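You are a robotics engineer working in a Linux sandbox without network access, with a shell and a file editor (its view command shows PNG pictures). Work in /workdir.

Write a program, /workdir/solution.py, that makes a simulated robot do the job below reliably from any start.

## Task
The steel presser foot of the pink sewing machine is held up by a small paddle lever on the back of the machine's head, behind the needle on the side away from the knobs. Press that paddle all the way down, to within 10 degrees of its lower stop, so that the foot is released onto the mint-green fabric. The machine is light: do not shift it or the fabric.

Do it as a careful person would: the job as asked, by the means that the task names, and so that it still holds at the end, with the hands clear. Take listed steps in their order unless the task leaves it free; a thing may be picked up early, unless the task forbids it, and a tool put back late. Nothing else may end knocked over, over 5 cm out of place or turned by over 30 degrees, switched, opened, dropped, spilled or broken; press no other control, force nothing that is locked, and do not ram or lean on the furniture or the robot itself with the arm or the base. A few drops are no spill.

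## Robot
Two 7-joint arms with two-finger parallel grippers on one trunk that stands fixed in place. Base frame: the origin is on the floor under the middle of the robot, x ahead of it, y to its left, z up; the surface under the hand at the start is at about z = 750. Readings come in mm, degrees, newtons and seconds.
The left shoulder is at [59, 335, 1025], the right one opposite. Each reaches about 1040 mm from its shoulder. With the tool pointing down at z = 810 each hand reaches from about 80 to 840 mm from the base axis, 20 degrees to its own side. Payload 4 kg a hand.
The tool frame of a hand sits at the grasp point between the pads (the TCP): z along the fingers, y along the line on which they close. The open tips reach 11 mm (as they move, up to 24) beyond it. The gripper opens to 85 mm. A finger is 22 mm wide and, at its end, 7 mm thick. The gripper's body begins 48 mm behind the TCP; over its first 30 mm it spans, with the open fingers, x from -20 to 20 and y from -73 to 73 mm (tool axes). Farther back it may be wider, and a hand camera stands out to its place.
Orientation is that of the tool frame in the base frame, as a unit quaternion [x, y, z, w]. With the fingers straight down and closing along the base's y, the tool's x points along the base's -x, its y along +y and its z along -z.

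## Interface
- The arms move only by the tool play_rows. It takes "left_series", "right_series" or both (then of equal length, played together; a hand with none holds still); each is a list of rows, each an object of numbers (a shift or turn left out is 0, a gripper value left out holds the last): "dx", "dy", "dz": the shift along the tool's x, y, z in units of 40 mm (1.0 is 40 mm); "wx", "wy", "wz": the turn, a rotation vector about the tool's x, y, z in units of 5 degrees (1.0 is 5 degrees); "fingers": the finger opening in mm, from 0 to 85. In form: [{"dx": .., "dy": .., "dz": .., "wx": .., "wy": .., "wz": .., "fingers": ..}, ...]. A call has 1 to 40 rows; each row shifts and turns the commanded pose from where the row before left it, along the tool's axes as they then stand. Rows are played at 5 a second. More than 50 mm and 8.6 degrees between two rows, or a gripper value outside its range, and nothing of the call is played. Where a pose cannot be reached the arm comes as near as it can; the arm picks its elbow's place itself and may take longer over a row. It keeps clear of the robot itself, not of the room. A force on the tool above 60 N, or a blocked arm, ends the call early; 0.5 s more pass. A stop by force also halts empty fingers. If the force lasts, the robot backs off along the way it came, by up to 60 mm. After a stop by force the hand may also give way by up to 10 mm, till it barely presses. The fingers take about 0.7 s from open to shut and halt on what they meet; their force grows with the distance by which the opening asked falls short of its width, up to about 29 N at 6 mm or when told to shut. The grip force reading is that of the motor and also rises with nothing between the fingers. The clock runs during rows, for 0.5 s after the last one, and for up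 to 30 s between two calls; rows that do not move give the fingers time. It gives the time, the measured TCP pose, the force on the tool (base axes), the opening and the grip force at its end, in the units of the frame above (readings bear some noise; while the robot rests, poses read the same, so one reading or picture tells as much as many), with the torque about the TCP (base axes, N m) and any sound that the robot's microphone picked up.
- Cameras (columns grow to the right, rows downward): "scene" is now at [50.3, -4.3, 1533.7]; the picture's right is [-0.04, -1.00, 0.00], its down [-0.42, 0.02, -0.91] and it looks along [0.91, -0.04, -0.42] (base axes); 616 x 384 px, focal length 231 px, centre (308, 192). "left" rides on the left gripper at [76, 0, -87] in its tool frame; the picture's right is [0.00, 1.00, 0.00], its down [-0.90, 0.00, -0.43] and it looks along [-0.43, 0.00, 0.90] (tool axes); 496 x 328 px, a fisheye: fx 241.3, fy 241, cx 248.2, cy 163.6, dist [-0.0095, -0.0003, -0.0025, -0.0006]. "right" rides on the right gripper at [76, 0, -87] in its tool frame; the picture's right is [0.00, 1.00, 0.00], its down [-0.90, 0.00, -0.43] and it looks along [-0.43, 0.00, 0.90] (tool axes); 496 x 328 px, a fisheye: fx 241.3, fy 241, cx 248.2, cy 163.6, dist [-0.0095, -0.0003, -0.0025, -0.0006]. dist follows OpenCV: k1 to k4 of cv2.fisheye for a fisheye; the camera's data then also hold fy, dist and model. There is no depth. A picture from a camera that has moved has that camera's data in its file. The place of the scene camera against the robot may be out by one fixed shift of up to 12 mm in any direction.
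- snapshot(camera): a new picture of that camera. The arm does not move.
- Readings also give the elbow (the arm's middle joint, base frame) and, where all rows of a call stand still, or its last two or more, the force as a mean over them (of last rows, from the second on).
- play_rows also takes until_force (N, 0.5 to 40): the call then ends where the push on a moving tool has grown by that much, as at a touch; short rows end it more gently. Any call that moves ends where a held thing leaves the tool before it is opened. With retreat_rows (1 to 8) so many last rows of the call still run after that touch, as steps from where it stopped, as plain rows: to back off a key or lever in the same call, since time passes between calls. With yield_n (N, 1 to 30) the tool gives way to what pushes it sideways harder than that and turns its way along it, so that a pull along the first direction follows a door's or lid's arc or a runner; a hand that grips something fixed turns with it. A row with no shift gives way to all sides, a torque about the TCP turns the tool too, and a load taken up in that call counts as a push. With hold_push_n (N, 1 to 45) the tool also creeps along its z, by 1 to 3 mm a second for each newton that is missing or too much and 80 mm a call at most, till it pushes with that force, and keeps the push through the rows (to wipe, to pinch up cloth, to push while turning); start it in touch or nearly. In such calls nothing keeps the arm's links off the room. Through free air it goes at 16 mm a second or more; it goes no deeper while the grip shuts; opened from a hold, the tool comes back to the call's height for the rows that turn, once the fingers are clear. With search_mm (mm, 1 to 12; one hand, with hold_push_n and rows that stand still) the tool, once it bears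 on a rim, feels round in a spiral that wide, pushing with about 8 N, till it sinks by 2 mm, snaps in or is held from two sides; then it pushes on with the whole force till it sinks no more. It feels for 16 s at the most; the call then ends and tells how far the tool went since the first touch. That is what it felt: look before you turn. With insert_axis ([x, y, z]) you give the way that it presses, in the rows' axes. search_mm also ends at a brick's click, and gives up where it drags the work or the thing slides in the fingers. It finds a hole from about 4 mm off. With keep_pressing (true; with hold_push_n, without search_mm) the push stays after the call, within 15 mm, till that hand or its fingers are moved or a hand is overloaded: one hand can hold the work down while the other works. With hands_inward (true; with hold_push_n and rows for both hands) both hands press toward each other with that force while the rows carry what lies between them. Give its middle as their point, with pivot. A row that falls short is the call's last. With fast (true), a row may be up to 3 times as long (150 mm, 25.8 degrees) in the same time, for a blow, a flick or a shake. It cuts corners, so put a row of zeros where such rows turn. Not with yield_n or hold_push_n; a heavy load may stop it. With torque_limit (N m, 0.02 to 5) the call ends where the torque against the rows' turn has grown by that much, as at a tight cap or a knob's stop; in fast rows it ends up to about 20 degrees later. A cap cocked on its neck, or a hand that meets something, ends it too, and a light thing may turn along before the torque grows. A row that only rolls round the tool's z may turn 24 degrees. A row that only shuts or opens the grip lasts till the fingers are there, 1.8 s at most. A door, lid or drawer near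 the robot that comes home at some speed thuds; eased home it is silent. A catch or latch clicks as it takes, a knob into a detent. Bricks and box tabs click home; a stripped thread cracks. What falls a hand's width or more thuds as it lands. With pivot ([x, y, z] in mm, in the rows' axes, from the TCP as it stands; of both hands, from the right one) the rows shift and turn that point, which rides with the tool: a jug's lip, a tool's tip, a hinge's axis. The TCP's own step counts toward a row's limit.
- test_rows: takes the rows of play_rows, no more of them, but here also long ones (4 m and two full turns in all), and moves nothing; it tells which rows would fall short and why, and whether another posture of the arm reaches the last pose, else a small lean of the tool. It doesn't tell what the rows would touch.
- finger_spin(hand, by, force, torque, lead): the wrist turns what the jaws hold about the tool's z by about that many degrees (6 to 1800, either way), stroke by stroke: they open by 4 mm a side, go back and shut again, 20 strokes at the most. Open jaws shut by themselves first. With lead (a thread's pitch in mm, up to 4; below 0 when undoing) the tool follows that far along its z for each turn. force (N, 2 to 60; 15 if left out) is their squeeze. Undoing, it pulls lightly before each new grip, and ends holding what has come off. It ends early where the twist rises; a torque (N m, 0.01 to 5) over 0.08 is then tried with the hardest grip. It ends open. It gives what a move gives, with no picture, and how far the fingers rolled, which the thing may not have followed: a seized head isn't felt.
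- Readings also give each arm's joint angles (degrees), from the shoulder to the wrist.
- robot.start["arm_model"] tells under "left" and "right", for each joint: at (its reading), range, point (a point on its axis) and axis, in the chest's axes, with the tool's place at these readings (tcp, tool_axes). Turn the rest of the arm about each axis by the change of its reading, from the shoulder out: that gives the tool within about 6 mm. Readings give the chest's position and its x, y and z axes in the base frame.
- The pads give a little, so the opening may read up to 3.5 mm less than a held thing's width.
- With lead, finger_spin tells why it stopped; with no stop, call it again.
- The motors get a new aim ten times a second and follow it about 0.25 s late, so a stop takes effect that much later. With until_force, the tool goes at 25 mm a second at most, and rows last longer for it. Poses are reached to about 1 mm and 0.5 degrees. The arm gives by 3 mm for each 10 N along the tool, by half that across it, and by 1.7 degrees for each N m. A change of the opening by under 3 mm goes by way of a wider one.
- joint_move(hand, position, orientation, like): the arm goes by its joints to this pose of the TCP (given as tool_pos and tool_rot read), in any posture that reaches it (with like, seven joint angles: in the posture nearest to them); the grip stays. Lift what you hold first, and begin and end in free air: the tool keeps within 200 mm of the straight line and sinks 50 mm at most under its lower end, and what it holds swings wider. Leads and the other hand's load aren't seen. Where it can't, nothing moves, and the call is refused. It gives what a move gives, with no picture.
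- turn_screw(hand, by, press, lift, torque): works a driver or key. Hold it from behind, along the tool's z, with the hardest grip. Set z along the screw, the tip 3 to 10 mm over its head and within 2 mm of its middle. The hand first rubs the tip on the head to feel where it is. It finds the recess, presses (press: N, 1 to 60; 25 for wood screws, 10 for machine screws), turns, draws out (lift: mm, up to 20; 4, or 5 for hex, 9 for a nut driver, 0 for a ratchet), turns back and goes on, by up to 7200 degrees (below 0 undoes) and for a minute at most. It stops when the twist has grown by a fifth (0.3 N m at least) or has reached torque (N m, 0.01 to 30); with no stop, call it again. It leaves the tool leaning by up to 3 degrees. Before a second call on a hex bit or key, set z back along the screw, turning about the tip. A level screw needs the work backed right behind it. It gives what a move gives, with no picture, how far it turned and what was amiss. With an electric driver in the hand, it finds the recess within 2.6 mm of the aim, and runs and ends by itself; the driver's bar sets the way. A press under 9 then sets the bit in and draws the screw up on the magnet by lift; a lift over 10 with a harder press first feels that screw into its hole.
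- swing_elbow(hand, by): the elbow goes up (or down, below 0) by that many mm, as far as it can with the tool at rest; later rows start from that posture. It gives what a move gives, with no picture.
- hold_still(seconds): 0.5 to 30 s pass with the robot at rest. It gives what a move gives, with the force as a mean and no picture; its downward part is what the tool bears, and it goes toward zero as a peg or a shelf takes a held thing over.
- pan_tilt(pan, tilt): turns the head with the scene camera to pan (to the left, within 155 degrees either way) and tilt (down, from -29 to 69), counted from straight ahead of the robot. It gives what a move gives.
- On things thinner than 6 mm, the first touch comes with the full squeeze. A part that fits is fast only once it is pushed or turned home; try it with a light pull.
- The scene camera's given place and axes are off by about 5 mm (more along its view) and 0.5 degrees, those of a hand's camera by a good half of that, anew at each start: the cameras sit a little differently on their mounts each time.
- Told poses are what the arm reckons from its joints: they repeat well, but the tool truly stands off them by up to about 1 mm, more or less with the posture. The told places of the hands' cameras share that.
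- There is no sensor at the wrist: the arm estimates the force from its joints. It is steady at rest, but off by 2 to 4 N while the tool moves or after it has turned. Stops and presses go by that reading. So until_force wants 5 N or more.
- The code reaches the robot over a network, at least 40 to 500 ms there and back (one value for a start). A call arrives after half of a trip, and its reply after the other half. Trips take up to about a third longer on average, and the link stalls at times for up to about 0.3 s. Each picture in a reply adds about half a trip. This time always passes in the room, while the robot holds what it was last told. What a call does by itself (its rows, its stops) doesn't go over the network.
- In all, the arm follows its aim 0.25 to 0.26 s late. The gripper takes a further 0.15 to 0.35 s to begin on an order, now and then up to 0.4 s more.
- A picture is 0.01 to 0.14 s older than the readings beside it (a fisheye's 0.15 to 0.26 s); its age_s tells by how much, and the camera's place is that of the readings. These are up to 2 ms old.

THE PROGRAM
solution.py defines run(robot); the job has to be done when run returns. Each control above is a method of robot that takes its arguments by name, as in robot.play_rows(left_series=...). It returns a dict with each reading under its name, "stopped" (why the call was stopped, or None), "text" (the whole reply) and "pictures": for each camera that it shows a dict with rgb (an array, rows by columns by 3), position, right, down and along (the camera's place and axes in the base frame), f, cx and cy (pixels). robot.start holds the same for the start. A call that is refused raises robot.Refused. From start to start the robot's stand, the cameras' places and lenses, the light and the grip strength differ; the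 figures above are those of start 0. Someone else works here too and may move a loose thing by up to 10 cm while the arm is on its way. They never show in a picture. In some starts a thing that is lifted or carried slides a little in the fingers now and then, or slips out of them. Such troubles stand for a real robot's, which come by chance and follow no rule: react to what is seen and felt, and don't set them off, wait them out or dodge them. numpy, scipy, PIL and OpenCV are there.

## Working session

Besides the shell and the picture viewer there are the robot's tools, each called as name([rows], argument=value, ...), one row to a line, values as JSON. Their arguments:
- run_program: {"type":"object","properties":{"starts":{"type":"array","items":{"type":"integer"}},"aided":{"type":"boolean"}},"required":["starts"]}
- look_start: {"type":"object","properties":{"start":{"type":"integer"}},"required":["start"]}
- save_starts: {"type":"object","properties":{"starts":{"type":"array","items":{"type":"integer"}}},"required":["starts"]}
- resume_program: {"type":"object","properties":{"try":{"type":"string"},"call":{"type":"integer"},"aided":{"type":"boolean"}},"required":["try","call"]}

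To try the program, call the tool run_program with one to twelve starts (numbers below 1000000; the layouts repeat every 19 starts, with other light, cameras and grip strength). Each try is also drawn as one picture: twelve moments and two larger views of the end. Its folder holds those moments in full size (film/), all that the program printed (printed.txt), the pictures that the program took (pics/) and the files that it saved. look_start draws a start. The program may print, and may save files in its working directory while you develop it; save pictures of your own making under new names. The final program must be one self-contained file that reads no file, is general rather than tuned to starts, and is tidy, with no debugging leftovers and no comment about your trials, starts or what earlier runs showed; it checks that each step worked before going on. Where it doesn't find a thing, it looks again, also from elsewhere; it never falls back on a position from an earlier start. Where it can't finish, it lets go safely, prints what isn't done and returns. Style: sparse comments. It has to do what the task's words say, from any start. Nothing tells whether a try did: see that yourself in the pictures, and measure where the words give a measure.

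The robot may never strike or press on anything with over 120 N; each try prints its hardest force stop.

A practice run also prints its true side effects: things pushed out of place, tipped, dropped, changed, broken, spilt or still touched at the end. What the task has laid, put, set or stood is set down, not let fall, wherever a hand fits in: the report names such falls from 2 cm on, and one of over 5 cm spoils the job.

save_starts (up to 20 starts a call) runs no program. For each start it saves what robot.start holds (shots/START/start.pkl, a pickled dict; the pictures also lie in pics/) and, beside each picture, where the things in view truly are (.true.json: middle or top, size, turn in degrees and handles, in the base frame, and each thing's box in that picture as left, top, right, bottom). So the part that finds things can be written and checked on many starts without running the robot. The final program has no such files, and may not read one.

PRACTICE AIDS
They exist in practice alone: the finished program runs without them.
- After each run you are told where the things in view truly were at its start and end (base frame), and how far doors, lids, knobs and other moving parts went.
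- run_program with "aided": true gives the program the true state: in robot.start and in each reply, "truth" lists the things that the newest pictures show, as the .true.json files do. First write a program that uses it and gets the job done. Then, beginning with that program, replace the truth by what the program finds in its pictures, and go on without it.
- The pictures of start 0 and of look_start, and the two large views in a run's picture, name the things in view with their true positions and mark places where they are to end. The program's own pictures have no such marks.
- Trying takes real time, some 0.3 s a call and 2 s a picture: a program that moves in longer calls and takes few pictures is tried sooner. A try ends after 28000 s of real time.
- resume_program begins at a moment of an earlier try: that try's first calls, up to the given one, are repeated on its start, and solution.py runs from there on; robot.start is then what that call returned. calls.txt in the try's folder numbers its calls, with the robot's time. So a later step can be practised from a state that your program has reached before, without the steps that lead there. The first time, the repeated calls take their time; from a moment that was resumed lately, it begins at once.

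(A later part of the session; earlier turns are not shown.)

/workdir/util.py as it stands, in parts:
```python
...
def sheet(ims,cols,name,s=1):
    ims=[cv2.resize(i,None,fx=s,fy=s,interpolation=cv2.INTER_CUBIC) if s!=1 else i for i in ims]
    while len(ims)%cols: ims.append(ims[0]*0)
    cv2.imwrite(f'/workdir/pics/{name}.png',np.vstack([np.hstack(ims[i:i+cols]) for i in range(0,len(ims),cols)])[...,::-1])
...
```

run_program(starts=[200,201,202,203,204,205,206,207,208,209])

```text
start 200: the program ran to its end; ended at 72 s after 30 calls; force stops 0; side effects: none; picture: runs/012_start200/film.png
truly, at the start (base frame, mm): spindle cap middle [667.0, -49.0, 925.0], turned -90.0 degrees; sewing light button middle [685.0, -92.0, 930.0], slid to -0.0 (shut 0.0, open 2.0); top thread bobbin middle [675.0, -49.0, 924.0], turned -90.0 degrees; speed switch middle [678.0, -101.0, 905.0], slid to 0.0 (shut 0.0, open 10.0); thread tension knob middle [666.0, 0.0, 924.0], turned to 135.0 degrees (shut 0.0, open 270.0); bobbin winder spindle middle [722.0, -82.0, 974.0], turned to 0.0 degrees (shut 0.0, open 360.0); start and stop button middle [671.0, -100.0, 854.0], slid to -0.0 (shut 0.0, open 2.0); handwheel middle [716.0, -143.0, 908.0], turned to 0.0 degrees (shut 0.0, open 360.0); needle bar middle [720.0, 29.0, 854.0], slid to 0.1 (shut 0.0, open 15.0); dotted fabric piece middle [711.0, 64.0, 802.0], its own corners [[667.0, 104.0, 792.0], [667.0, 23.0, 804.0], [755.0, 23.0, 804.0], [755.0, 104.0, 790.0]], 96% lying open; bobbin cover middle [685.0, 30.0, 802.0], slid to 0.0 (shut 0.0, open 34.0); presser foot middle [725.0, 29.0, 824.0], slid to 4.5 (shut 0.0, open 7.0); pin dish middle [780.0, 330.0, 756.0], turned -90.0 degrees;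 sewing machine middle [714.0, -21.0, 879.0], turned -90.0 degrees; lint brush middle [641.0, -216.0, 754.0], turned -82.0 degrees; empty bobbin middle [779.0, 440.0, 760.0], turned -90.0 degrees
truly, at the end (base frame, mm): presser foot lever middle [760.0, 27.0, 860.0], turned to 4.8 degrees (shut 0.0, open 75.0); spindle cap middle [667.0, -49.0, 925.0], turned -90.0 degrees; thread tension knob middle [666.0, 0.0, 924.0], turned to 135.0 degrees (shut 0.0, open 270.0); sewing light button middle [685.0, -92.0, 930.0], slid to -0.0 (shut 0.0, open 2.0); top thread bobbin middle [675.0, -49.0, 924.0], turned -90.0 degrees; needle bar middle [720.0, 29.0, 854.0], slid to 0.2 (shut 0.0, open 15.0); bobbin winder spindle middle [722.0, -82.0, 974.0], turned to 0.0 degrees (shut 0.0, open 360.0); pin dish middle [780.0, 330.0, 756.0], turned -90.0 degrees; dotted fabric piece middle [711.0, 64.0, 802.0], its own corners [[667.0, 105.0, 795.0], [667.0, 23.0, 804.0], [755.0, 23.0, 804.0], [754.0, 104.0, 789.0]], 97% lying open; floral fabric piece middle [712.0, 65.0, 800.0], its own corners [[668.0, 104.0, 788.0], [668.0, 24.0, 803.0], [756.0, 24.0, 803.0], [756.0, 104.0, 788.0]], 98% lying open; presser foot middle [725.0, 29.0, 820.0], slid to 0.4 (shut 0.0, open 7.0); start and stop button middle [671.0, -100.0, 854.0], slid to -0.0 (shut 0.0, open 2.0); handwheel middle [716.0, -143.0, 908.0], turned to 0.0 degrees (shut 0.0, open 360.0); bobbin cover middle [685.0, 30.0, 802.0], slid to 0.0 (shut 0.0, open 34.0); empty bobbin middle [779.0, 440.0, 760.0], turned -90.0 degrees; sewing machine middle [714.0, -21.0, 879.0], turned -90.0 degrees
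truly, parts that move: sewing light button slides from 0 (shut) to 2 (open) mm: -0 at the start, -0 to -0 on the way, -0 at the end; speed switch slides from 0 (shut) to 10 (open) mm: 0 at the start, 0 to 0 on the way, 0 at the end; thread tension knob turns from 0 (shut) to 270 (open) degrees: 135 at the start, 135 to 135 on the way, 135 at the end; bobbin winder spindle turns from 0 (shut) to 360 (open) degrees: 0 at the start, 0 to 0 on the way, 0 at the end; start and stop button slides from 0 (shut) to 2 (open) mm: -0 at the start, -0 to -0 on the way, -0 at the end; handwheel turns from 0 (shut) to 360 (open) degrees: 0 at the start, 0 to 0 on the way, 0 at the end; needle bar slides from 0 (shut) to 15 (open) mm: 0.1 at the start, 0.1 to 0.2 on the way, 0.2 at the end; bobbin cover slides from 0 (shut) to 34 (open) mm: 0 at the start, 0 to 0 on the way, 0 at the end
Done: the paddle is 4.9 degrees above its lower stop.

start 201: the program ran to its end; ended at 62 s after 30 calls; force stops 0; side effects: none; picture: runs/012_start201/film.png
truly, at the start (base frame, mm): sewing light button middle [635.0, -142.0, 930.0], slid to -0.0 (shut 0.0, open 2.0); speed switch middle [628.0, -151.0, 905.0], slid to 0.0 (shut 0.0, open 10.0); spindle cap middle [617.0, -99.0, 925.0], turned -90.0 degrees; top thread bobbin middle [625.0, -99.0, 924.0], turned -90.0 degrees; bobbin winder spindle middle [672.0, -132.0, 974.0], turned to 0.0 degrees (shut 0.0, open 360.0); handwheel middle [666.0, -193.0, 908.0], turned to 0.0 degrees (shut 0.0, open 360.0); start and stop button middle [621.0, -150.0, 854.0], slid to -0.0 (shut 0.0, open 2.0); thread tension knob middle [616.0, -50.0, 924.0], turned to 135.0 degrees (shut 0.0, open 270.0); sewing machine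 middle [664.0, -71.0, 879.0], turned -90.0 degrees; lint brush middle [591.0, -266.0, 754.0], turned -82.0 degrees; needle bar middle [670.0, -21.0, 854.0], slid to 0.1 (shut 0.0, open 15.0); bobbin cover middle [634.0, -20.0, 802.0], slid to 0.0 (shut 0.0, open 34.0); presser foot middle [675.0, -21.0, 824.0], slid to 4.5 (shut 0.0, open 7.0); dotted fabric piece middle [661.0, 14.0, 802.0], its own corners [[617.0, 54.0, 792.0], [617.0, -27.0, 804.0], [705.0, -27.0, 804.0], [705.0, 54.0, 790.0]], 96% lying open; pin dish middle [730.0, 280.0, 756.0], turned -90.0 degrees; empty bobbin middle [729.0, 390.0, 760.0], turned -90.0 degrees
truly, at the end (base frame, mm): presser foot lever middle [708.0, -23.0, 859.0], turned to 0.7 degrees (shut 0.0, open 75.0); sewing light button middle [635.0, -142.0, 930.0], slid to -0.0 (shut 0.0, open 2.0); speed switch middle [628.0, -151.0, 905.0], slid to 0.0 (shut 0.0, open 10.0); top thread bobbin middle [625.0, -99.0, 924.0], turned -90.0 degrees; bobbin winder spindle middle [672.0, -132.0, 974.0], turned to -0.0 degrees (shut 0.0, open 360.0); handwheel middle [666.0, -193.0, 908.0], turned to -0.0 degrees (shut 0.0, open 360.0); start and stop button middle [621.0, -150.0, 854.0], slid to -0.0 (shut 0.0, open 2.0); thread tension knob middle [616.0, -50.0, 924.0], turned to 135.0 degrees (shut 0.0, open 270.0); sewing machine middle [664.0, -71.0, 879.0], turned -90.0 degrees; lint brush middle [591.0, -266.0, 754.0], turned -82.0 degrees; needle bar middle [670.0, -21.0, 854.0], slid to 0.2 (shut 0.0, open 15.0); dotted fabric piece middle [661.0, 15.0, 802.0], its own corners [[617.0, 55.0, 795.0], [617.0, -27.0, 804.0], [705.0, -27.0, 804.0], [704.0, 54.0, 789.0]], 97% lying open; floral fabric piece middle [662.0, 15.0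, 800.0], its own corners [[618.0, 54.0, 788.0], [618.0, -26.0, 803.0], [706.0, -26.0, 803.0], [706.0, 55.0, 788.0]], 98% lying open; bobbin cover middle [634.0, -20.0, 802.0], slid to 0.0 (shut 0.0, open 34.0); presser foot middle [675.0, -21.0, 820.0], slid to 0.5 (shut 0.0, open 7.0); pin dish middle [730.0, 280.0, 756.0], turned -90.0 degrees
truly, parts that move: sewing light button slides from 0 (shut) to 2 (open) mm: -0 at the start, -0 to -0 on the way, -0 at the end; speed switch slides from 0 (shut) to 10 (open) mm: 0 at the start, 0 to 0 on the way, 0 at the end; bobbin winder spindle turns from 0 (shut) to 360 (open) degrees: 0 at the start, 0 to 0 on the way, -0 at the end; handwheel turns from 0 (shut) to 360 (open) degrees: 0 at the start, 0 to 0 on the way, -0 at the end; start and stop button slides from 0 (shut) to 2 (open) mm: -0 at the start, -0 to -0 on the way, -0 at the end; thread tension knob turns from 0 (shut) to 270 (open) degrees: 135 at the start, 135 to 135 on the way, 135 at the end; needle bar slides from 0 (shut) to 15 (open) mm: 0.1 at the start, 0.1 to 0.2 on the way, 0.2 at the end; bobbin cover slides from 0 (shut) to 34 (open) mm: 0 at the start, 0 to 0 on the way, 0 at the end
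Done: the paddle is 0.7 degrees above its lower stop.

start 202: the program ran to its end; ended at 75 s after 30 calls; force stops 0; side effects: none; picture: runs/012_start202/film.png
truly, at the start (base frame, mm): spindle cap middle [717.0, -49.0, 925.0], turned -90.0 degrees; top thread bobbin middle [725.0, -49.0, 924.0], turned -90.0 degrees; thread tension knob middle [716.0, 0.0, 924.0], turned to 135.0 degrees (shut 0.0, open 270.0); start and stop button middle [721.0, -100.0, 854.0], slid to -0.0 (shut 0.0, open 2.0); handwheel middle [766.0, -143.0, 908.0], turned to 0.0 degrees (shut 0.0, open 360.0); dotted fabric piece middle [761.0, 64.0, 802.0], its own corners [[717.0, 104.0, 792.0], [717.0, 23.0, 804.0], [805.0, 23.0, 804.0], [805.0, 104.0, 790.0]], 96% lying open; sewing machine middle [764.0, -21.0, 879.0], turned -90.0 degrees; lint brush middle [691.0, -216.0, 754.0], turned -82.0 degrees; presser foot middle [775.0, 29.0, 824.0], slid to 4.5 (shut 0.0, open 7.0)
truly, at the end (base frame, mm): presser foot lever middle [809.0, 27.0, 860.0], turned to 3.8 degrees (shut 0.0, open 75.0); thread tension knob middle [716.0, 0.0, 924.0], turned to 135.0 degrees (shut 0.0, open 270.0); needle bar middle [770.0, 29.0, 854.0], slid to 0.2 (shut 0.0, open 15.0); dotted fabric piece middle [761.0, 65.0, 802.0], its own corners [[717.0, 105.0, 795.0], [717.0, 23.0, 804.0], [805.0, 23.0, 804.0], [804.0, 104.0, 789.0]], 97% lying open; floral fabric piece middle [762.0, 65.0, 800.0], its own corners [[718.0, 104.0, 788.0], [718.0, 24.0, 803.0], [806.0, 24.0, 803.0], [806.0, 105.0, 788.0]], 98% lying open; presser foot middle [775.0, 29.0, 820.0], slid to 0.3 (shut 0.0, open 7.0); pin dish middle [830.0, 330.0, 756.0], turned -90.0 degrees; top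 thread bobbin middle [725.0, -49.0, 924.0], turned -90.0 degrees; spindle cap middle [717.0, -49.0, 925.0], turned -90.0 degrees; bobbin cover middle [734.0, 30.0, 802.0], slid to 0.0 (shut 0.0, open 34.0); bobbin winder spindle middle [772.0, -82.0, 974.0], turned to -0.0 degrees (shut 0.0, open 360.0); sewing machine middle [764.0, -21.0, 879.0], turned -90.0 degrees; empty bobbin middle [829.0, 440.0, 760.0], turned -90.0 degrees; pedal cord middle [939.0, 80.0, 753.0]; bobbin of yellow thread middle [829.0, 471.0, 760.0], turned -42.0 degrees; bobbin of pink thread middle [861.0, 471.0, 760.0], turned -81.0 degrees
truly, parts that move: thread tension knob turns from 0 (shut) to 270 (open) degrees: 135 at the start, 135 to 135 on the way, 135 at the end; start and stop button slides from 0 (shut) to 2 (open) mm: -0 at the start, -0 to -0 on the way, -0 at the end; handwheel turns from 0 (shut) to 360 (open) degrees: 0 at the start, 0 to 0 on the way, -0 at the end; presser foot slides from 0 (shut) to 7 (open) mm: 4.5 at the start, 0.3 to 4.5 on the way, 0.3 at the end; sewing pedal turns from 0 (shut) to 10 (open) degrees: -0 at the start, -0 to -0 on the way, -0 at the end; presser foot lever turns from 0 (shut) to 75 (open) degrees: 54.2 at the start, 3.8 to 54.2 on the way, 3.8 at the end; needle bar slides from 0 (shut) to 15 (open) mm: 0.1 at the start, 0.1 to 0.2 on the way, 0.2 at the end; bobbin cover slides from 0 (shut) to 34 (open) mm: 0 at the start, 0 to 0 on the way, 0 at the end
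Done: the paddle is 4.1 degrees above its lower stop.

start 203: the program ran to its end; ended at 73 s after 30 calls; force stops 0; side effects: none; picture: runs/012_start203/film.png
truly, at the start (base frame, mm): sewing light button middle [685.0, -92.0, 930.0], slid to -0.0 (shut 0.0, open 2.0); top thread bobbin middle [675.0, -49.0, 924.0], turned -90.0 degrees; handwheel middle [716.0, -143.0, 908.0], turned to 0.0 degrees (shut 0.0, open 360.0); start and stop button middle [671.0, -100.0, 854.0], slid to -0.0 (shut 0.0, open 2.0); thread tension knob middle [666.0, 0.0, 924.0], turned to 135.0 degrees (shut 0.0, open 270.0); sewing machine middle [714.0, -21.0, 879.0], turned -90.0 degrees; lint brush middle [641.0, -216.0, 754.0], turned -82.0 degrees; bobbin cover middle [685.0, 30.0, 802.0], slid to 0.0 (shut 0.0, open 34.0); presser foot middle [725.0, 29.0, 824.0], slid to 4.5 (shut 0.0, open 7.0); dotted fabric piece middle [711.0, 64.0, 802.0], its own corners [[667.0, 104.0, 792.0], [667.0, 23.0, 804.0], [755.0, 23.0, 804.0], [755.0, 104.0, 790.0]], 96% lying open; fabric offcut middle [825.0, -302.0, 750.0], its own corners [[798.0, -280.0, 750.0], [811.0, -329.0, 750.0], [851.0, -325.0, 750.0], [839.0, -276.0, 750.0]], 100% lying open; yellow felt strip middle [834.0, -5.0, 751.0], its own corners [[802.0, 110.0, 751.0], [801.0, -120.0, 751.0], [865.0, -120.0, 751.0], [866.0, 110.0, 751.0]], 100% lying open
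truly, at the end (base frame, mm): presser foot lever middle [759.0, 27.0, 860.0], turned to 3.4 degrees (shut 0.0, open 75.0); sewing light button middle [685.0, -92.0, 930.0], slid to -0.0 (shut 0.0, open 2.0); top thread bobbin middle [675.0, -49.0, 924.0], turned -90.0 degrees; bobbin winder spindle middle [722.0, -82.0, 974.0], turned to -0.0 degrees (shut 0.0, open 360.0); handwheel middle [716.0, -143.0, 908.0], turned to -0.0 degrees (shut 0.0, open 360.0); start and stop button middle [671.0, -100.0, 854.0], slid to -0.0 (shut 0.0, open 2.0); thread tension knob middle [666.0, 0.0, 924.0], turned to 135.0 degrees (shut 0.0, open 270.0); sewing machine middle [714.0, -21.0, 879.0], turned -90.0 degrees; lint brush middle [641.0, -216.0, 754.0], turned -82.0 degrees; needle bar middle [720.0, 29.0, 854.0], slid to 0.2 (shut 0.0, open 15.0); dotted fabric piece middle [711.0, 64.0, 802.0], its own corners [[667.0, 105.0, 795.0], [667.0, 23.0, 804.0], [755.0, 23.0, 804.0], [754.0, 104.0, 789.0]], 97% lying open; floral fabric piece middle [712.0, 65.0, 800.0], its own corners [[668.0, 104.0, 788.0], [668.0, 24.0, 803.0], [756.0, 24.0, 803.0], [756.0, 104.0, 788.0]], 98% lying open; pin dish middle [780.0, 330.0, 756.0], turned -90.0 degrees; presser foot middle [725.0, 29.0, 820.0], slid to 0.5 (shut 0.0, open 7.0); bobbin cover middle [685.0, 30.0, 802.0], slid to 0.0 (shut 0.0, open 34.0); empty bobbin middle [779.0, 440.0, 760.0], turned -90.0 degrees
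truly, parts that move: sewing light button slides from 0 (shut) to 2 (open) mm: -0 at the start, -0 to -0 on the way, -0 at the end; handwheel turns from 0 (shut) to 360 (open) degrees: 0 at the start, 0 to 0 on the way, -0 at the end; start and stop button slides from 0 (shut) to 2 (open) mm: -0 at the start, -0 to -0 on the way, -0 at the end; thread tension knob turns from 0 (shut) to 270 (open) degrees: 135 at the start, 135 to 135 on the way, 135 at the end; bobbin cover slides from 0 (shut) to 34 (open) mm: 0 at the start, 0 to 0 on the way, 0 at the end; presser foot slides from 0 (shut) to 7 (open) mm: 4.5 at the start, 0.5 to 4.5 on the way, 0.5 at the end; sewing pedal turns from 0 (shut) to 10 (open) degrees: -0 at the start, -0 to -0 on the way, -0 at the end; presser foot lever turns from 0 (shut) to 75 (open) degrees: 54.2 at the start, 3.4 to 54.2 on the way, 3.4 at the end
Done: the paddle is 3.0 degrees above its lower stop.

start 204: the program ran to its end; ended at 65 s after 31 calls; force stops 0; side effects: none; picture: runs/012_start204/film.png
truly, at the start (base frame, mm): spindle cap middle [717.0, -99.0, 925.0], turned -90.0 degrees; top thread bobbin middle [725.0, -99.0, 924.0], turned -90.0 degrees; sewing light button middle [735.0, -142.0, 930.0], slid to -0.0 (shut 0.0, open 2.0); thread tension knob middle [716.0, -50.0, 924.0], turned to 135.0 degrees (shut 0.0, open 270.0); start and stop button middle [721.0, -150.0, 854.0], slid to -0.0 (shut 0.0, open 2.0); handwheel middle [766.0, -193.0, 908.0], turned to 0.0 degrees (shut 0.0, open 360.0); sewing machine middle [764.0, -71.0, 879.0], turned -90.0 degrees; lint brush middle [691.0, -266.0, 754.0], turned -82.0 degrees; bobbin cover middle [734.0, -20.0, 802.0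], slid to 0.0 (shut 0.0, open 34.0); presser foot middle [775.0, -21.0, 824.0], slid to 4.5 (shut 0.0, open 7.0); dotted fabric piece middle [761.0, 14.0, 802.0], its own corners [[717.0, 54.0, 792.0], [717.0, -27.0, 804.0], [805.0, -27.0, 804.0], [805.0, 54.0, 790.0]], 96% lying open
truly, at the end (base frame, mm): presser foot lever middle [809.0, -23.0, 860.0], turned to 3.1 degrees (shut 0.0, open 75.0); thread tension knob middle [716.0, -50.0, 924.0], turned to 135.0 degrees (shut 0.0, open 270.0); needle bar middle [770.0, -21.0, 854.0], slid to 0.2 (shut 0.0, open 15.0); dotted fabric piece middle [761.0, 14.0, 802.0], its own corners [[717.0, 55.0, 795.0], [717.0, -27.0, 804.0], [805.0, -27.0, 804.0], [804.0, 54.0, 789.0]], 97% lying open; floral fabric piece middle [762.0, 15.0, 800.0], its own corners [[718.0, 54.0, 788.0], [718.0, -26.0, 803.0], [806.0, -26.0, 803.0], [806.0, 54.0, 788.0]], 98% lying open; presser foot middle [775.0, -21.0, 820.0], slid to 0.5 (shut 0.0, open 7.0); pin dish middle [830.0, 280.0, 756.0], turned -90.0 degrees; top thread bobbin middle [725.0, -99.0, 924.0], turned -90.0 degrees; spindle cap middle [717.0, -99.0, 925.0], turned -90.0 degrees; bobbin cover middle [734.0, -21.0, 802.0], slid to 0.0 (shut 0.0, open 34.0); sewing light button middle [735.0, -142.0, 930.0], slid to -0.0 (shut 0.0, open 2.0); bobbin winder spindle middle [772.0, -132.0, 974.0], turned to 0.0 degrees (shut 0.0, open 360.0); empty bobbin middle [829.0, 390.0, 760.0], turned -90.0 degrees; sewing machine middle [764.0, -71.0, 879.0], turned -90.0 degrees; start and stop button middle [721.0, -150.0, 854.0], slid to -0.0 (shut 0.0, open 2.0); bobbin of yellow thread middle [829.0, 421.0, 760.0], turned -42.0 degrees
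truly, parts that move: sewing light button slides from 0 (shut) to 2 (open) mm: -0 at the start, -0 to -0 on the way, -0 at the end; thread tension knob turns from 0 (shut) to 270 (open) degrees: 135 at the start, 135 to 135 on the way, 135 at the end; start and stop button slides from 0 (shut) to 2 (open) mm: -0 at the start, -0 to -0 on the way, -0 at the end; handwheel turns from 0 (shut) to 360 (open) degrees: 0 at the start, 0 to 0 on the way, 0 at the end; bobbin cover slides from 0 (shut) to 34 (open) mm: 0 at the start, 0 to 0 on the way, 0 at the end; presser foot slides from 0 (shut) to 7 (open) mm: 4.5 at the start, 0.4 to 4.5 on the way, 0.5 at the end; sewing pedal turns from 0 (shut) to 10 (open) degrees: -0 at the start, -0 to -0 on the way, -0 at the end; presser foot lever turns from 0 (shut) to 75 (open) degrees: 54.2 at the start, 3.1 to 54.2 on the way, 3.1 at the end
Done: the paddle is 2.8 degrees above its lower stop.

start 205: the program ran to its end; ended at 71 s after 30 calls; force stops 0; side effects: none; picture: runs/012_start205/film.png
truly, at the start (base frame, mm): spindle cap middle [717.0, -99.0, 925.0], turned -90.0 degrees; thread tension knob middle [716.0, -50.0, 924.0], turned to 135.0 degrees (shut 0.0, open 270.0); top thread bobbin middle [725.0, -99.0, 924.0], turned -90.0 degrees; bobbin winder spindle middle [772.0, -132.0, 974.0], turned to 0.0 degrees (shut 0.0, open 360.0); start and stop button middle [721.0, -150.0, 854.0], slid to -0.0 (shut 0.0, open 2.0); handwheel middle [766.0, -193.0, 908.0], turned to 0.0 degrees (shut 0.0, open 360.0); bobbin cover middle [734.0, -20.0, 802.0], slid to 0.0 (shut 0.0, open 34.0); dotted fabric piece middle [761.0, 14.0, 802.0], its own corners [[717.0, 54.0, 792.0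], [717.0, -27.0, 804.0], [805.0, -27.0, 804.0], [805.0, 54.0, 790.0]], 96% lying open; presser foot middle [775.0, -21.0, 824.0], slid to 4.5 (shut 0.0, open 7.0); lint brush middle [691.0, -266.0, 754.0], turned -82.0 degrees; sewing machine middle [764.0, -71.0, 879.0], turned -90.0 degrees
truly, at the end (base frame, mm): presser foot lever middle [809.0, -23.0, 860.0], turned to 1.9 degrees (shut 0.0, open 75.0); thread tension knob middle [716.0, -50.0, 924.0], turned to 135.0 degrees (shut 0.0, open 270.0); needle bar middle [770.0, -21.0, 854.0], slid to 0.3 (shut 0.0, open 15.0); dotted fabric piece middle [761.0, 15.0, 802.0], its own corners [[717.0, 55.0, 795.0], [717.0, -27.0, 804.0], [805.0, -27.0, 804.0], [804.0, 54.0, 789.0]], 97% lying open; floral fabric piece middle [762.0, 15.0, 800.0], its own corners [[718.0, 54.0, 788.0], [718.0, -26.0, 803.0], [806.0, -26.0, 803.0], [806.0, 55.0, 788.0]], 98% lying open; presser foot middle [775.0, -21.0, 820.0], slid to 0.5 (shut 0.0, open 7.0); pin dish middle [830.0, 280.0, 756.0], turned -90.0 degrees; top thread bobbin middle [725.0, -99.0, 924.0], turned -90.0 degrees; spindle cap middle [717.0, -99.0, 925.0], turned -90.0 degrees; bobbin cover middle [734.0, -20.0, 802.0], slid to 0.0 (shut 0.0, open 34.0); bobbin winder spindle middle [772.0, -132.0, 974.0], turned to 0.0 degrees (shut 0.0, open 360.0); sewing machine middle [764.0, -71.0, 879.0], turned -90.0 degrees; empty bobbin middle [829.0, 390.0, 760.0], turned -90.0 degrees; bobbin of yellow thread middle [829.0, 421.0, 760.0], turned -42.0 degrees; pedal cord middle [939.0, 30.0, 753.0]; bobbin of pink thread middle [861.0, 421.0, 760.0], turned -81.0 degrees
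truly, parts that move: thread tension knob turns from 0 (shut) to 270 (open) degrees: 135 at the start, 135 to 135 on the way, 135 at the end; bobbin winder spindle turns from 0 (shut) to 360 (open) degrees: 0 at the start, 0 to 0 on the way, 0 at the end; start and stop button slides from 0 (shut) to 2 (open) mm: -0 at the start, -0 to -0 on the way, -0 at the end; handwheel turns from 0 (shut) to 360 (open) degrees: 0 at the start, 0 to 0 on the way, 0 at the end; bobbin cover slides from 0 (shut) to 34 (open) mm: 0 at the start, 0 to 0 on the way, 0 at the end; presser foot slides from 0 (shut) to 7 (open) mm: 4.5 at the start, 0.5 to 4.5 on the way, 0.5 at the end; sewing pedal turns from 0 (shut) to 10 (open) degrees: -0 at the start, -0 to -0 on the way, -0 at the end; presser foot lever turns from 0 (shut) to 75 (open) degrees: 54.2 at the start, 1.9 to 54.2 on the way, 1.9 at the end
Done: the paddle is 1.6 degrees above its lower stop.

start 206: the program ran to its end; ended at 64 s after 30 calls; force stops 0; side effects: none; picture: runs/012_start206/film.png
truly, at the start (base frame, mm): thread tension knob middle [616.0, -50.0, 924.0], turned to 135.0 degrees (shut 0.0, open 270.0); sewing light button middle [635.0, -142.0, 930.0], slid to -0.0 (shut 0.0, open 2.0); spindle cap middle [617.0, -99.0, 925.0], turned -90.0 degrees; top thread bobbin middle [625.0, -99.0, 924.0], turned -90.0 degrees; speed switch middle [628.0, -151.0, 905.0], slid to 0.0 (shut 0.0, open 10.0); bobbin winder spindle middle [672.0, -132.0, 974.0], turned to 0.0 degrees (shut 0.0, open 360.0); dotted fabric piece middle [661.0, 14.0, 802.0], its own corners [[617.0, 54.0, 792.0], [617.0, -27.0, 804.0], [705.0, -27.0, 804.0], [705.0, 54.0, 790.0]], 96% lying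 open; handwheel middle [666.0, -193.0, 908.0], turned to 0.0 degrees (shut 0.0, open 360.0); start and stop button middle [621.0, -150.0, 854.0], slid to -0.0 (shut 0.0, open 2.0); bobbin cover middle [634.0, -20.0, 802.0], slid to 0.0 (shut 0.0, open 34.0); presser foot middle [675.0, -21.0, 824.0], slid to 4.5 (shut 0.0, open 7.0); sewing machine middle [664.0, -71.0, 879.0], turned -90.0 degrees; pin dish middle [730.0, 280.0, 756.0], turned -90.0 degrees; lint brush middle [591.0, -266.0, 754.0], turned -82.0 degrees; empty bobbin middle [729.0, 390.0, 760.0], turned -90.0 degrees; bobbin of yellow thread middle [729.0, 421.0, 760.0], turned -42.0 degrees
truly, at the end (base frame, mm): presser foot lever middle [709.0, -23.0, 860.0], turned to 3.0 degrees (shut 0.0, open 75.0); sewing light button middle [635.0, -142.0, 930.0], slid to -0.0 (shut 0.0, open 2.0); spindle cap middle [617.0, -99.0, 925.0], turned -90.0 degrees; top thread bobbin middle [625.0, -99.0, 924.0], turned -90.0 degrees; bobbin winder spindle middle [672.0, -132.0, 974.0], turned to -0.0 degrees (shut 0.0, open 360.0); needle bar middle [670.0, -21.0, 854.0], slid to 0.2 (shut 0.0, open 15.0); handwheel middle [666.0, -193.0, 908.0], turned to -0.0 degrees (shut 0.0, open 360.0); pin dish middle [730.0, 280.0, 756.0], turned -90.0 degrees; dotted fabric piece middle [661.0, 14.0, 802.0], its own corners [[617.0, 55.0, 795.0], [617.0, -27.0, 804.0], [705.0, -27.0, 804.0], [704.0, 54.0, 789.0]], 97% lying open; floral fabric piece middle [662.0, 15.0, 800.0], its own corners [[618.0, 54.0, 788.0], [618.0, -26.0, 803.0], [706.0, -26.0, 803.0], [706.0, 54.0, 788.0]], 98% lying open; start and stop button middle [621.0, -150.0, 854.0], slid to -0.0 (shut 0.0, open 2.0); presser foot middle [675.0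, -21.0, 820.0], slid to 0.5 (shut 0.0, open 7.0); bobbin cover middle [634.0, -20.0, 802.0], slid to 0.0 (shut 0.0, open 34.0); empty bobbin middle [729.0, 390.0, 760.0], turned -90.0 degrees; sewing machine middle [664.0, -71.0, 879.0], turned -90.0 degrees; bobbin of yellow thread middle [729.0, 421.0, 760.0], turned -42.0 degrees
truly, parts that move: thread tension knob turns from 0 (shut) to 270 (open) degrees: 135 at the start, 135 to 135 on the way, 135 at the end; sewing light button slides from 0 (shut) to 2 (open) mm: -0 at the start, -0 to -0 on the way, -0 at the end; speed switch slides from 0 (shut) to 10 (open) mm: 0 at the start, 0 to 0 on the way, 0 at the end; bobbin winder spindle turns from 0 (shut) to 360 (open) degrees: 0 at the start, 0 to 0 on the way, -0 at the end; handwheel turns from 0 (shut) to 360 (open) degrees: 0 at the start, 0 to 0 on the way, -0 at the end; start and stop button slides from 0 (shut) to 2 (open) mm: -0 at the start, -0 to -0 on the way, -0 at the end; bobbin cover slides from 0 (shut) to 34 (open) mm: 0 at the start, 0 to 0 on the way, 0 at the end; presser foot slides from 0 (shut) to 7 (open) mm: 4.5 at the start, 0.5 to 4.5 on the way, 0.5 at the end
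Done: the paddle is 3.2 degrees above its lower stop.

start 207: the program ran to its end; ended at 70 s after 30 calls; force stops 0; side effects: none; picture: runs/012_start207/film.png
truly, at the start (base frame, mm): sewing light button middle [735.0, -142.0, 930.0], slid to -0.0 (shut 0.0, open 2.0); handwheel middle [766.0, -193.0, 908.0], turned to 0.0 degrees (shut 0.0, open 360.0); start and stop button middle [721.0, -150.0, 854.0], slid to -0.0 (shut 0.0, open 2.0); dotted fabric piece middle [761.0, 14.0, 802.0], its own corners [[717.0, 54.0, 792.0], [717.0, -27.0, 804.0], [805.0, -27.0, 804.0], [805.0, 54.0, 790.0]], 96% lying open; presser foot middle [775.0, -21.0, 824.0], slid to 4.5 (shut 0.0, open 7.0); lint brush middle [691.0, -266.0, 754.0], turned -82.0 degrees; sewing machine middle [764.0, -71.0, 879.0], turned -90.0 degrees; pin dish middle [830.0, 280.0, 756.0], turned -90.0 degrees
truly, at the end (base frame, mm): presser foot lever middle [809.0, -23.0, 860.0], turned to 2.5 degrees (shut 0.0, open 75.0); thread tension knob middle [716.0, -50.0, 924.0], turned to 135.0 degrees (shut 0.0, open 270.0); needle bar middle [770.0, -21.0, 854.0], slid to 0.2 (shut 0.0, open 15.0); dotted fabric piece middle [761.0, 14.0, 802.0], its own corners [[717.0, 55.0, 795.0], [717.0, -27.0, 804.0], [805.0, -27.0, 804.0], [804.0, 54.0, 789.0]], 97% lying open; floral fabric piece middle [762.0, 15.0, 800.0], its own corners [[718.0, 54.0, 789.0], [718.0, -26.0, 803.0], [806.0, -26.0, 803.0], [806.0, 54.0, 788.0]], 99% lying open; pin dish middle [830.0, 280.0, 756.0], turned -90.0 degrees; presser foot middle [775.0, -21.0, 820.0], slid to 0.5 (shut 0.0, open 7.0); sewing light button middle [735.0, -142.0, 930.0], slid to -0.0 (shut 0.0, open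 2.0); bobbin cover middle [734.0, -21.0, 802.0], slid to 0.0 (shut 0.0, open 34.0); bobbin winder spindle middle [772.0, -132.0, 974.0], turned to 0.0 degrees (shut 0.0, open 360.0); handwheel middle [766.0, -193.0, 908.0], turned to 0.0 degrees (shut 0.0, open 360.0); start and stop button middle [721.0, -150.0, 854.0], slid to -0.0 (shut 0.0, open 2.0); empty bobbin middle [829.0, 390.0, 760.0], turned -90.0 degrees; sewing machine middle [764.0, -71.0, 879.0], turned -90.0 degrees; bobbin of yellow thread middle [829.0, 421.0, 760.0], turned -42.0 degrees; bobbin of pink thread middle [861.0, 421.0, 760.0], turned -81.0 degrees
truly, parts that move: sewing light button slides from 0 (shut) to 2 (open) mm: -0 at the start, -0 to -0 on the way, -0 at the end; handwheel turns from 0 (shut) to 360 (open) degrees: 0 at the start, 0 to 0 on the way, 0 at the end; start and stop button slides from 0 (shut) to 2 (open) mm: -0 at the start, -0 to -0 on the way, -0 at the end; presser foot slides from 0 (shut) to 7 (open) mm: 4.5 at the start, 0.4 to 4.5 on the way, 0.5 at the end; thread tension knob turns from 0 (shut) to 270 (open) degrees: 135 at the start, 135 to 135 on the way, 135 at the end; sewing pedal turns from 0 (shut) to 10 (open) degrees: -0 at the start, -0 to -0 on the way, -0 at the end; presser foot lever turns from 0 (shut) to 75 (open) degrees: 54.2 at the start, 2.5 to 54.2 on the way, 2.5 at the end; needle bar slides from 0 (shut) to 15 (open) mm: 0.1 at the start, 0.1 to 0.2 on the way, 0.2 at the end
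Done: the paddle is 2.7 degrees above its lower stop.

start 208: the program ran to its end; ended at 63 s after 30 calls; force stops 0; side effects: none; picture: runs/012_start208/film.png
truly, at the start (base frame, mm): thread tension knob middle [616.0, -50.0, 924.0], turned to 135.0 degrees (shut 0.0, open 270.0); spindle cap middle [617.0, -99.0, 925.0], turned -90.0 degrees; top thread bobbin middle [625.0, -99.0, 924.0], turned -90.0 degrees; sewing light button middle [635.0, -142.0, 930.0], slid to -0.0 (shut 0.0, open 2.0); bobbin winder spindle middle [672.0, -132.0, 974.0], turned to 0.0 degrees (shut 0.0, open 360.0); speed switch middle [628.0, -151.0, 905.0], slid to 0.0 (shut 0.0, open 10.0); dotted fabric piece middle [661.0, 14.0, 802.0], its own corners [[617.0, 54.0, 792.0], [617.0, -27.0, 804.0], [705.0, -27.0, 804.0], [705.0, 54.0, 790.0]], 96% lying open; floral fabric piece middle [662.0, 15.0, 800.0], its own corners [[618.0, 54.0, 788.0], [618.0, -26.0, 803.0], [706.0, -26.0, 803.0], [706.0, 54.0, 788.0]], 98% lying open; bobbin cover middle [634.0, -20.0, 802.0], slid to 0.0 (shut 0.0, open 34.0); presser foot middle [675.0, -21.0, 824.0], slid to 4.5 (shut 0.0, open 7.0); handwheel middle [666.0, -193.0, 908.0], turned to 0.0 degrees (shut 0.0, open 360.0); start and stop button middle [621.0, -150.0, 854.0], slid to -0.0 (shut 0.0, open 2.0); sewing machine middle [664.0, -71.0, 879.0], turned -90.0 degrees; pin dish middle [730.0, 280.0, 756.0], turned -90.0 degrees; lint brush middle [591.0, -266.0, 754.0], turned -82.0 degrees; empty bobbin middle [729.0, 390.0, 760.0], turned -90.0 degrees
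truly, at the end (base frame, mm): presser foot lever middle [709.0, -23.0, 860.0], turned to 2.6 degrees (shut 0.0, open 75.0); thread tension knob middle [616.0, -50.0, 924.0], turned to 135.0 degrees (shut 0.0, open 270.0); needle bar middle [670.0, -21.0, 854.0], slid to 0.2 (shut 0.0, open 15.0); spindle cap middle [617.0, -99.0, 925.0], turned -90.0 degrees; dotted fabric piece middle [661.0, 14.0, 802.0], its own corners [[617.0, 55.0, 795.0], [617.0, -27.0, 804.0], [705.0, -27.0, 804.0], [704.0, 54.0, 789.0]], 97% lying open; floral fabric piece middle [662.0, 15.0, 800.0], its own corners [[618.0, 54.0, 788.0], [618.0, -26.0, 803.0], [706.0, -26.0, 803.0], [706.0, 54.0, 788.0]], 98% lying open; top thread bobbin middle [625.0, -99.0, 924.0], turned -90.0 degrees; bobbin winder spindle middle [672.0, -132.0, 974.0], turned to 0.0 degrees (shut 0.0, open 360.0); presser foot middle [675.0, -21.0, 820.0], slid to 0.6 (shut 0.0, open 7.0); pin dish middle [730.0, 280.0, 756.0], turned -90.0 degrees; bobbin cover middle [634.0, -20.0, 802.0], slid to 0.0 (shut 0.0, open 34.0); handwheel middle [666.0, -193.0, 908.0], turned to 0.0 degrees (shut 0.0, open 360.0); start and stop button middle [621.0, -150.0, 854.0], slid to -0.0 (shut 0.0, open 2.0); sewing machine middle [664.0, -71.0, 879.0], turned -90.0 degrees; empty bobbin middle [729.0, 390.0, 760.0], turned -90.0 degrees; bobbin of yellow thread middle [729.0, 421.0, 760.0], turned -42.0 degrees
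truly, parts that move: thread tension knob turns from 0 (shut) to 270 (open) degrees: 135 at the start, 135 to 135 on the way, 135 at the end; sewing light button slides from 0 (shut) to 2 (open) mm: -0 at the start, -0 to -0 on the way, -0 at the end; bobbin winder spindle turns from 0 (shut) to 360 (open) degrees: 0 at the start, 0 to 0 on the way, 0 at the end; speed switch slides from 0 (shut) to 10 (open) mm: 0 at the start, 0 to 0 on the way, 0 at the end; bobbin cover slides from 0 (shut) to 34 (open) mm: 0 at the start, 0 to 0 on the way, 0 at the end; presser foot slides from 0 (shut) to 7 (open) mm: 4.5 at the start, 0.5 to 4.5 on the way, 0.6 at the end; handwheel turns from 0 (shut) to 360 (open) degrees: 0 at the start, 0 to 0 on the way, 0 at the end; start and stop button slides from 0 (shut) to 2 (open) mm: -0 at the start, -0 to -0 on the way, -0 at the end
Done: the paddle is 2.6 degrees above its lower stop.

start 209: the program ran to its end; ended at 65 s after 30 calls; force stops 0; side effects: none; picture: runs/012_start209/film.png
truly, at the start (base frame, mm): start and stop button middle [721.0, -100.0, 854.0], slid to -0.0 (shut 0.0, open 2.0); handwheel middle [766.0, -143.0, 908.0], turned to 0.0 degrees (shut 0.0, open 360.0); lint brush middle [691.0, -216.0, 754.0], turned -82.0 degrees; sewing machine middle [764.0, -21.0, 879.0], turned -90.0 degrees; dotted fabric piece middle [761.0, 64.0, 802.0], its own corners [[717.0, 104.0, 792.0], [717.0, 23.0, 804.0], [805.0, 23.0, 804.0], [805.0, 104.0, 790.0]], 96% lying open
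truly, at the end (base frame, mm): presser foot lever middle [809.0, 27.0, 860.0], turned to 3.8 degrees (shut 0.0, open 75.0); start and stop button middle [721.0, -100.0, 854.0], slid to -0.0 (shut 0.0, open 2.0); handwheel middle [766.0, -143.0, 908.0], turned to 0.0 degrees (shut 0.0, open 360.0); needle bar middle [770.0, 29.0, 854.0], slid to 0.3 (shut 0.0, open 15.0); bobbin winder spindle middle [772.0, -82.0, 974.0], turned to 0.0 degrees (shut 0.0, open 360.0); dotted fabric piece middle [761.0, 65.0, 802.0], its own corners [[717.0, 105.0, 795.0], [717.0, 23.0, 804.0], [805.0, 23.0, 804.0], [804.0, 104.0, 789.0]], 97% lying open; floral fabric piece middle [762.0, 65.0, 800.0], its own corners [[718.0, 104.0, 788.0], [718.0, 24.0, 803.0], [806.0, 24.0, 803.0], [806.0, 105.0, 788.0]], 98% lying open; presser foot middle [775.0, 29.0, 820.0], slid to 0.5 (shut 0.0, open 7.0); pin dish middle [830.0, 330.0, 756.0], turned -90.0 degrees; lint brush middle [691.0, -216.0, 754.0], turned -82.0 degrees; bobbin cover middle [734.0, 30.0, 802.0], slid to 0.0 (shut 0.0, open 34.0); sewing machine middle [764.0, -21.0, 879.0], turned -90.0 degrees; empty bobbin middle [829.0, 440.0, 760.0], turned -90.0 degrees; pedal cord middle [939.0, 80.0, 753.0]; bobbin of yellow thread middle [829.0, 471.0, 760.0], turned -42.0 degrees; bobbin of pink thread middle [861.0, 471.0, 760.0], turned -81.0 degrees
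truly, parts that move: start and stop button slides from 0 (shut) to 2 (open) mm: -0 at the start, -0 to -0 on the way, -0 at the end; handwheel turns from 0 (shut) to 360 (open) degrees: 0 at the start, 0 to 0 on the way, 0 at the end; sewing pedal turns from 0 (shut) to 10 (open) degrees: -0 at the start, -0 to -0 on the way, -0 at the end; presser foot lever turns from 0 (shut) to 75 (open) degrees: 54.2 at the start, 3.8 to 54.2 on the way, 3.8 at the end; needle bar slides from 0 (shut) to 15 (open) mm: 0.1 at the start, 0.1 to 0.3 on the way, 0.3 at the end; presser foot slides from 0 (shut) to 7 (open) mm: 4.5 at the start, 0.5 to 4.5 on the way, 0.5 at the end; bobbin cover slides from 0 (shut) to 34 (open) mm: 0 at the start, 0 to 0 on the way, 0 at the end; bobbin winder spindle turns from 0 (shut) to 360 (open) degrees: 0 at the start, 0 to 0 on the way, 0 at the end
Done: the paddle is 3.6 degrees above its lower stop.
```

```bash
cd /workdir && cmp sol.py solution.py && ls runs/012_start200/pics | grep png | tr '\n' ' ' && python - <<'E'
import glob,cv2,util
ims=[]
for s in (200,201):
    f=sorted(glob.glob(f'runs/012_start{s}/pics/*left.png'))
    for p in (f[-6],f[-4],f[-2]): ims.append(cv2.rotate(cv2.imread(p)[...,::-1][:260,110:390].copy(),cv2.ROTATE_90_CLOCKWISE))
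util.sheet(ims,3,'final',1.6)
E
```

```text
000_left.png 000_right.png 000_scene.png 001_left.png 003_scene.png 008_scene.png 012_left.png 014_left.png 017_left.png 019_left.png 023_left.png 031_left.png 034_left.png 036_left.png 
```

View /workdir/pics/final.png

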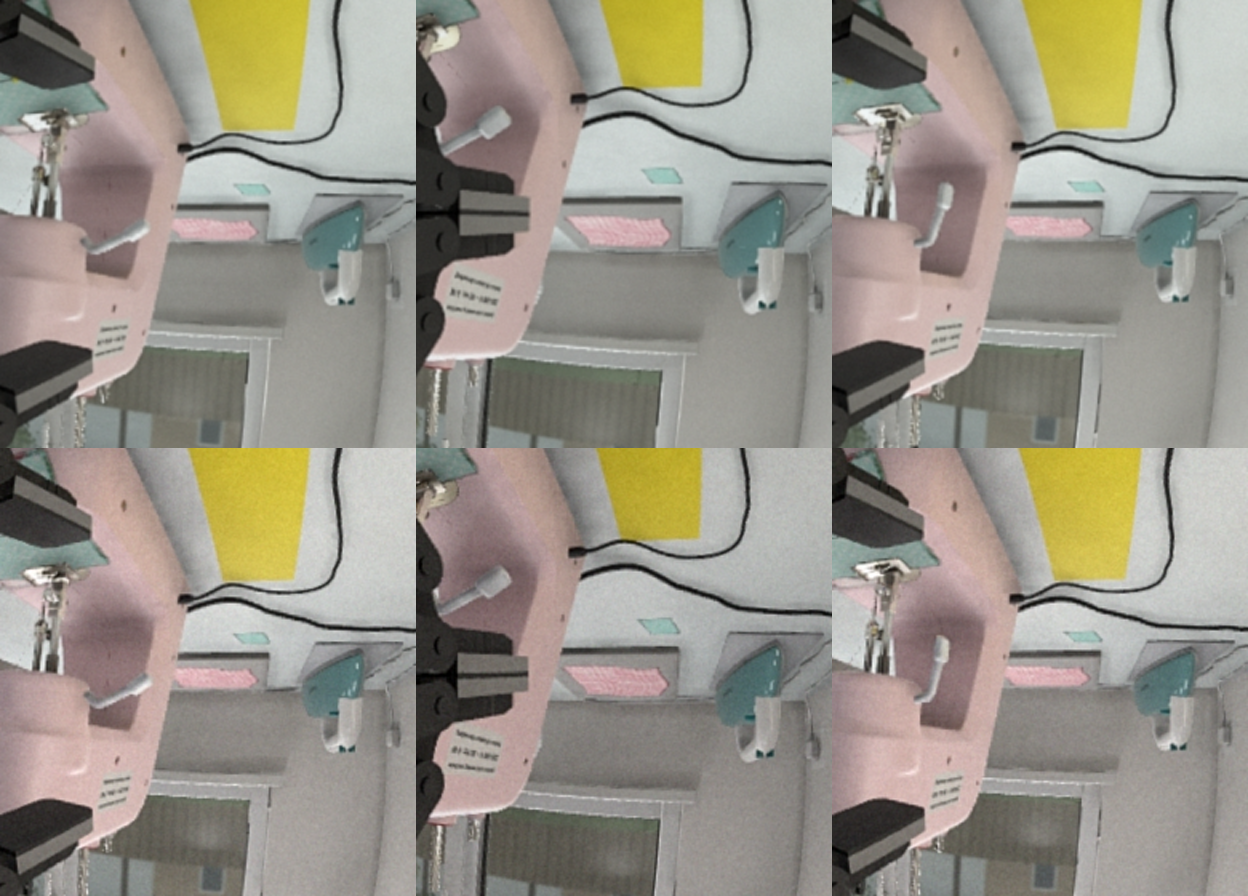

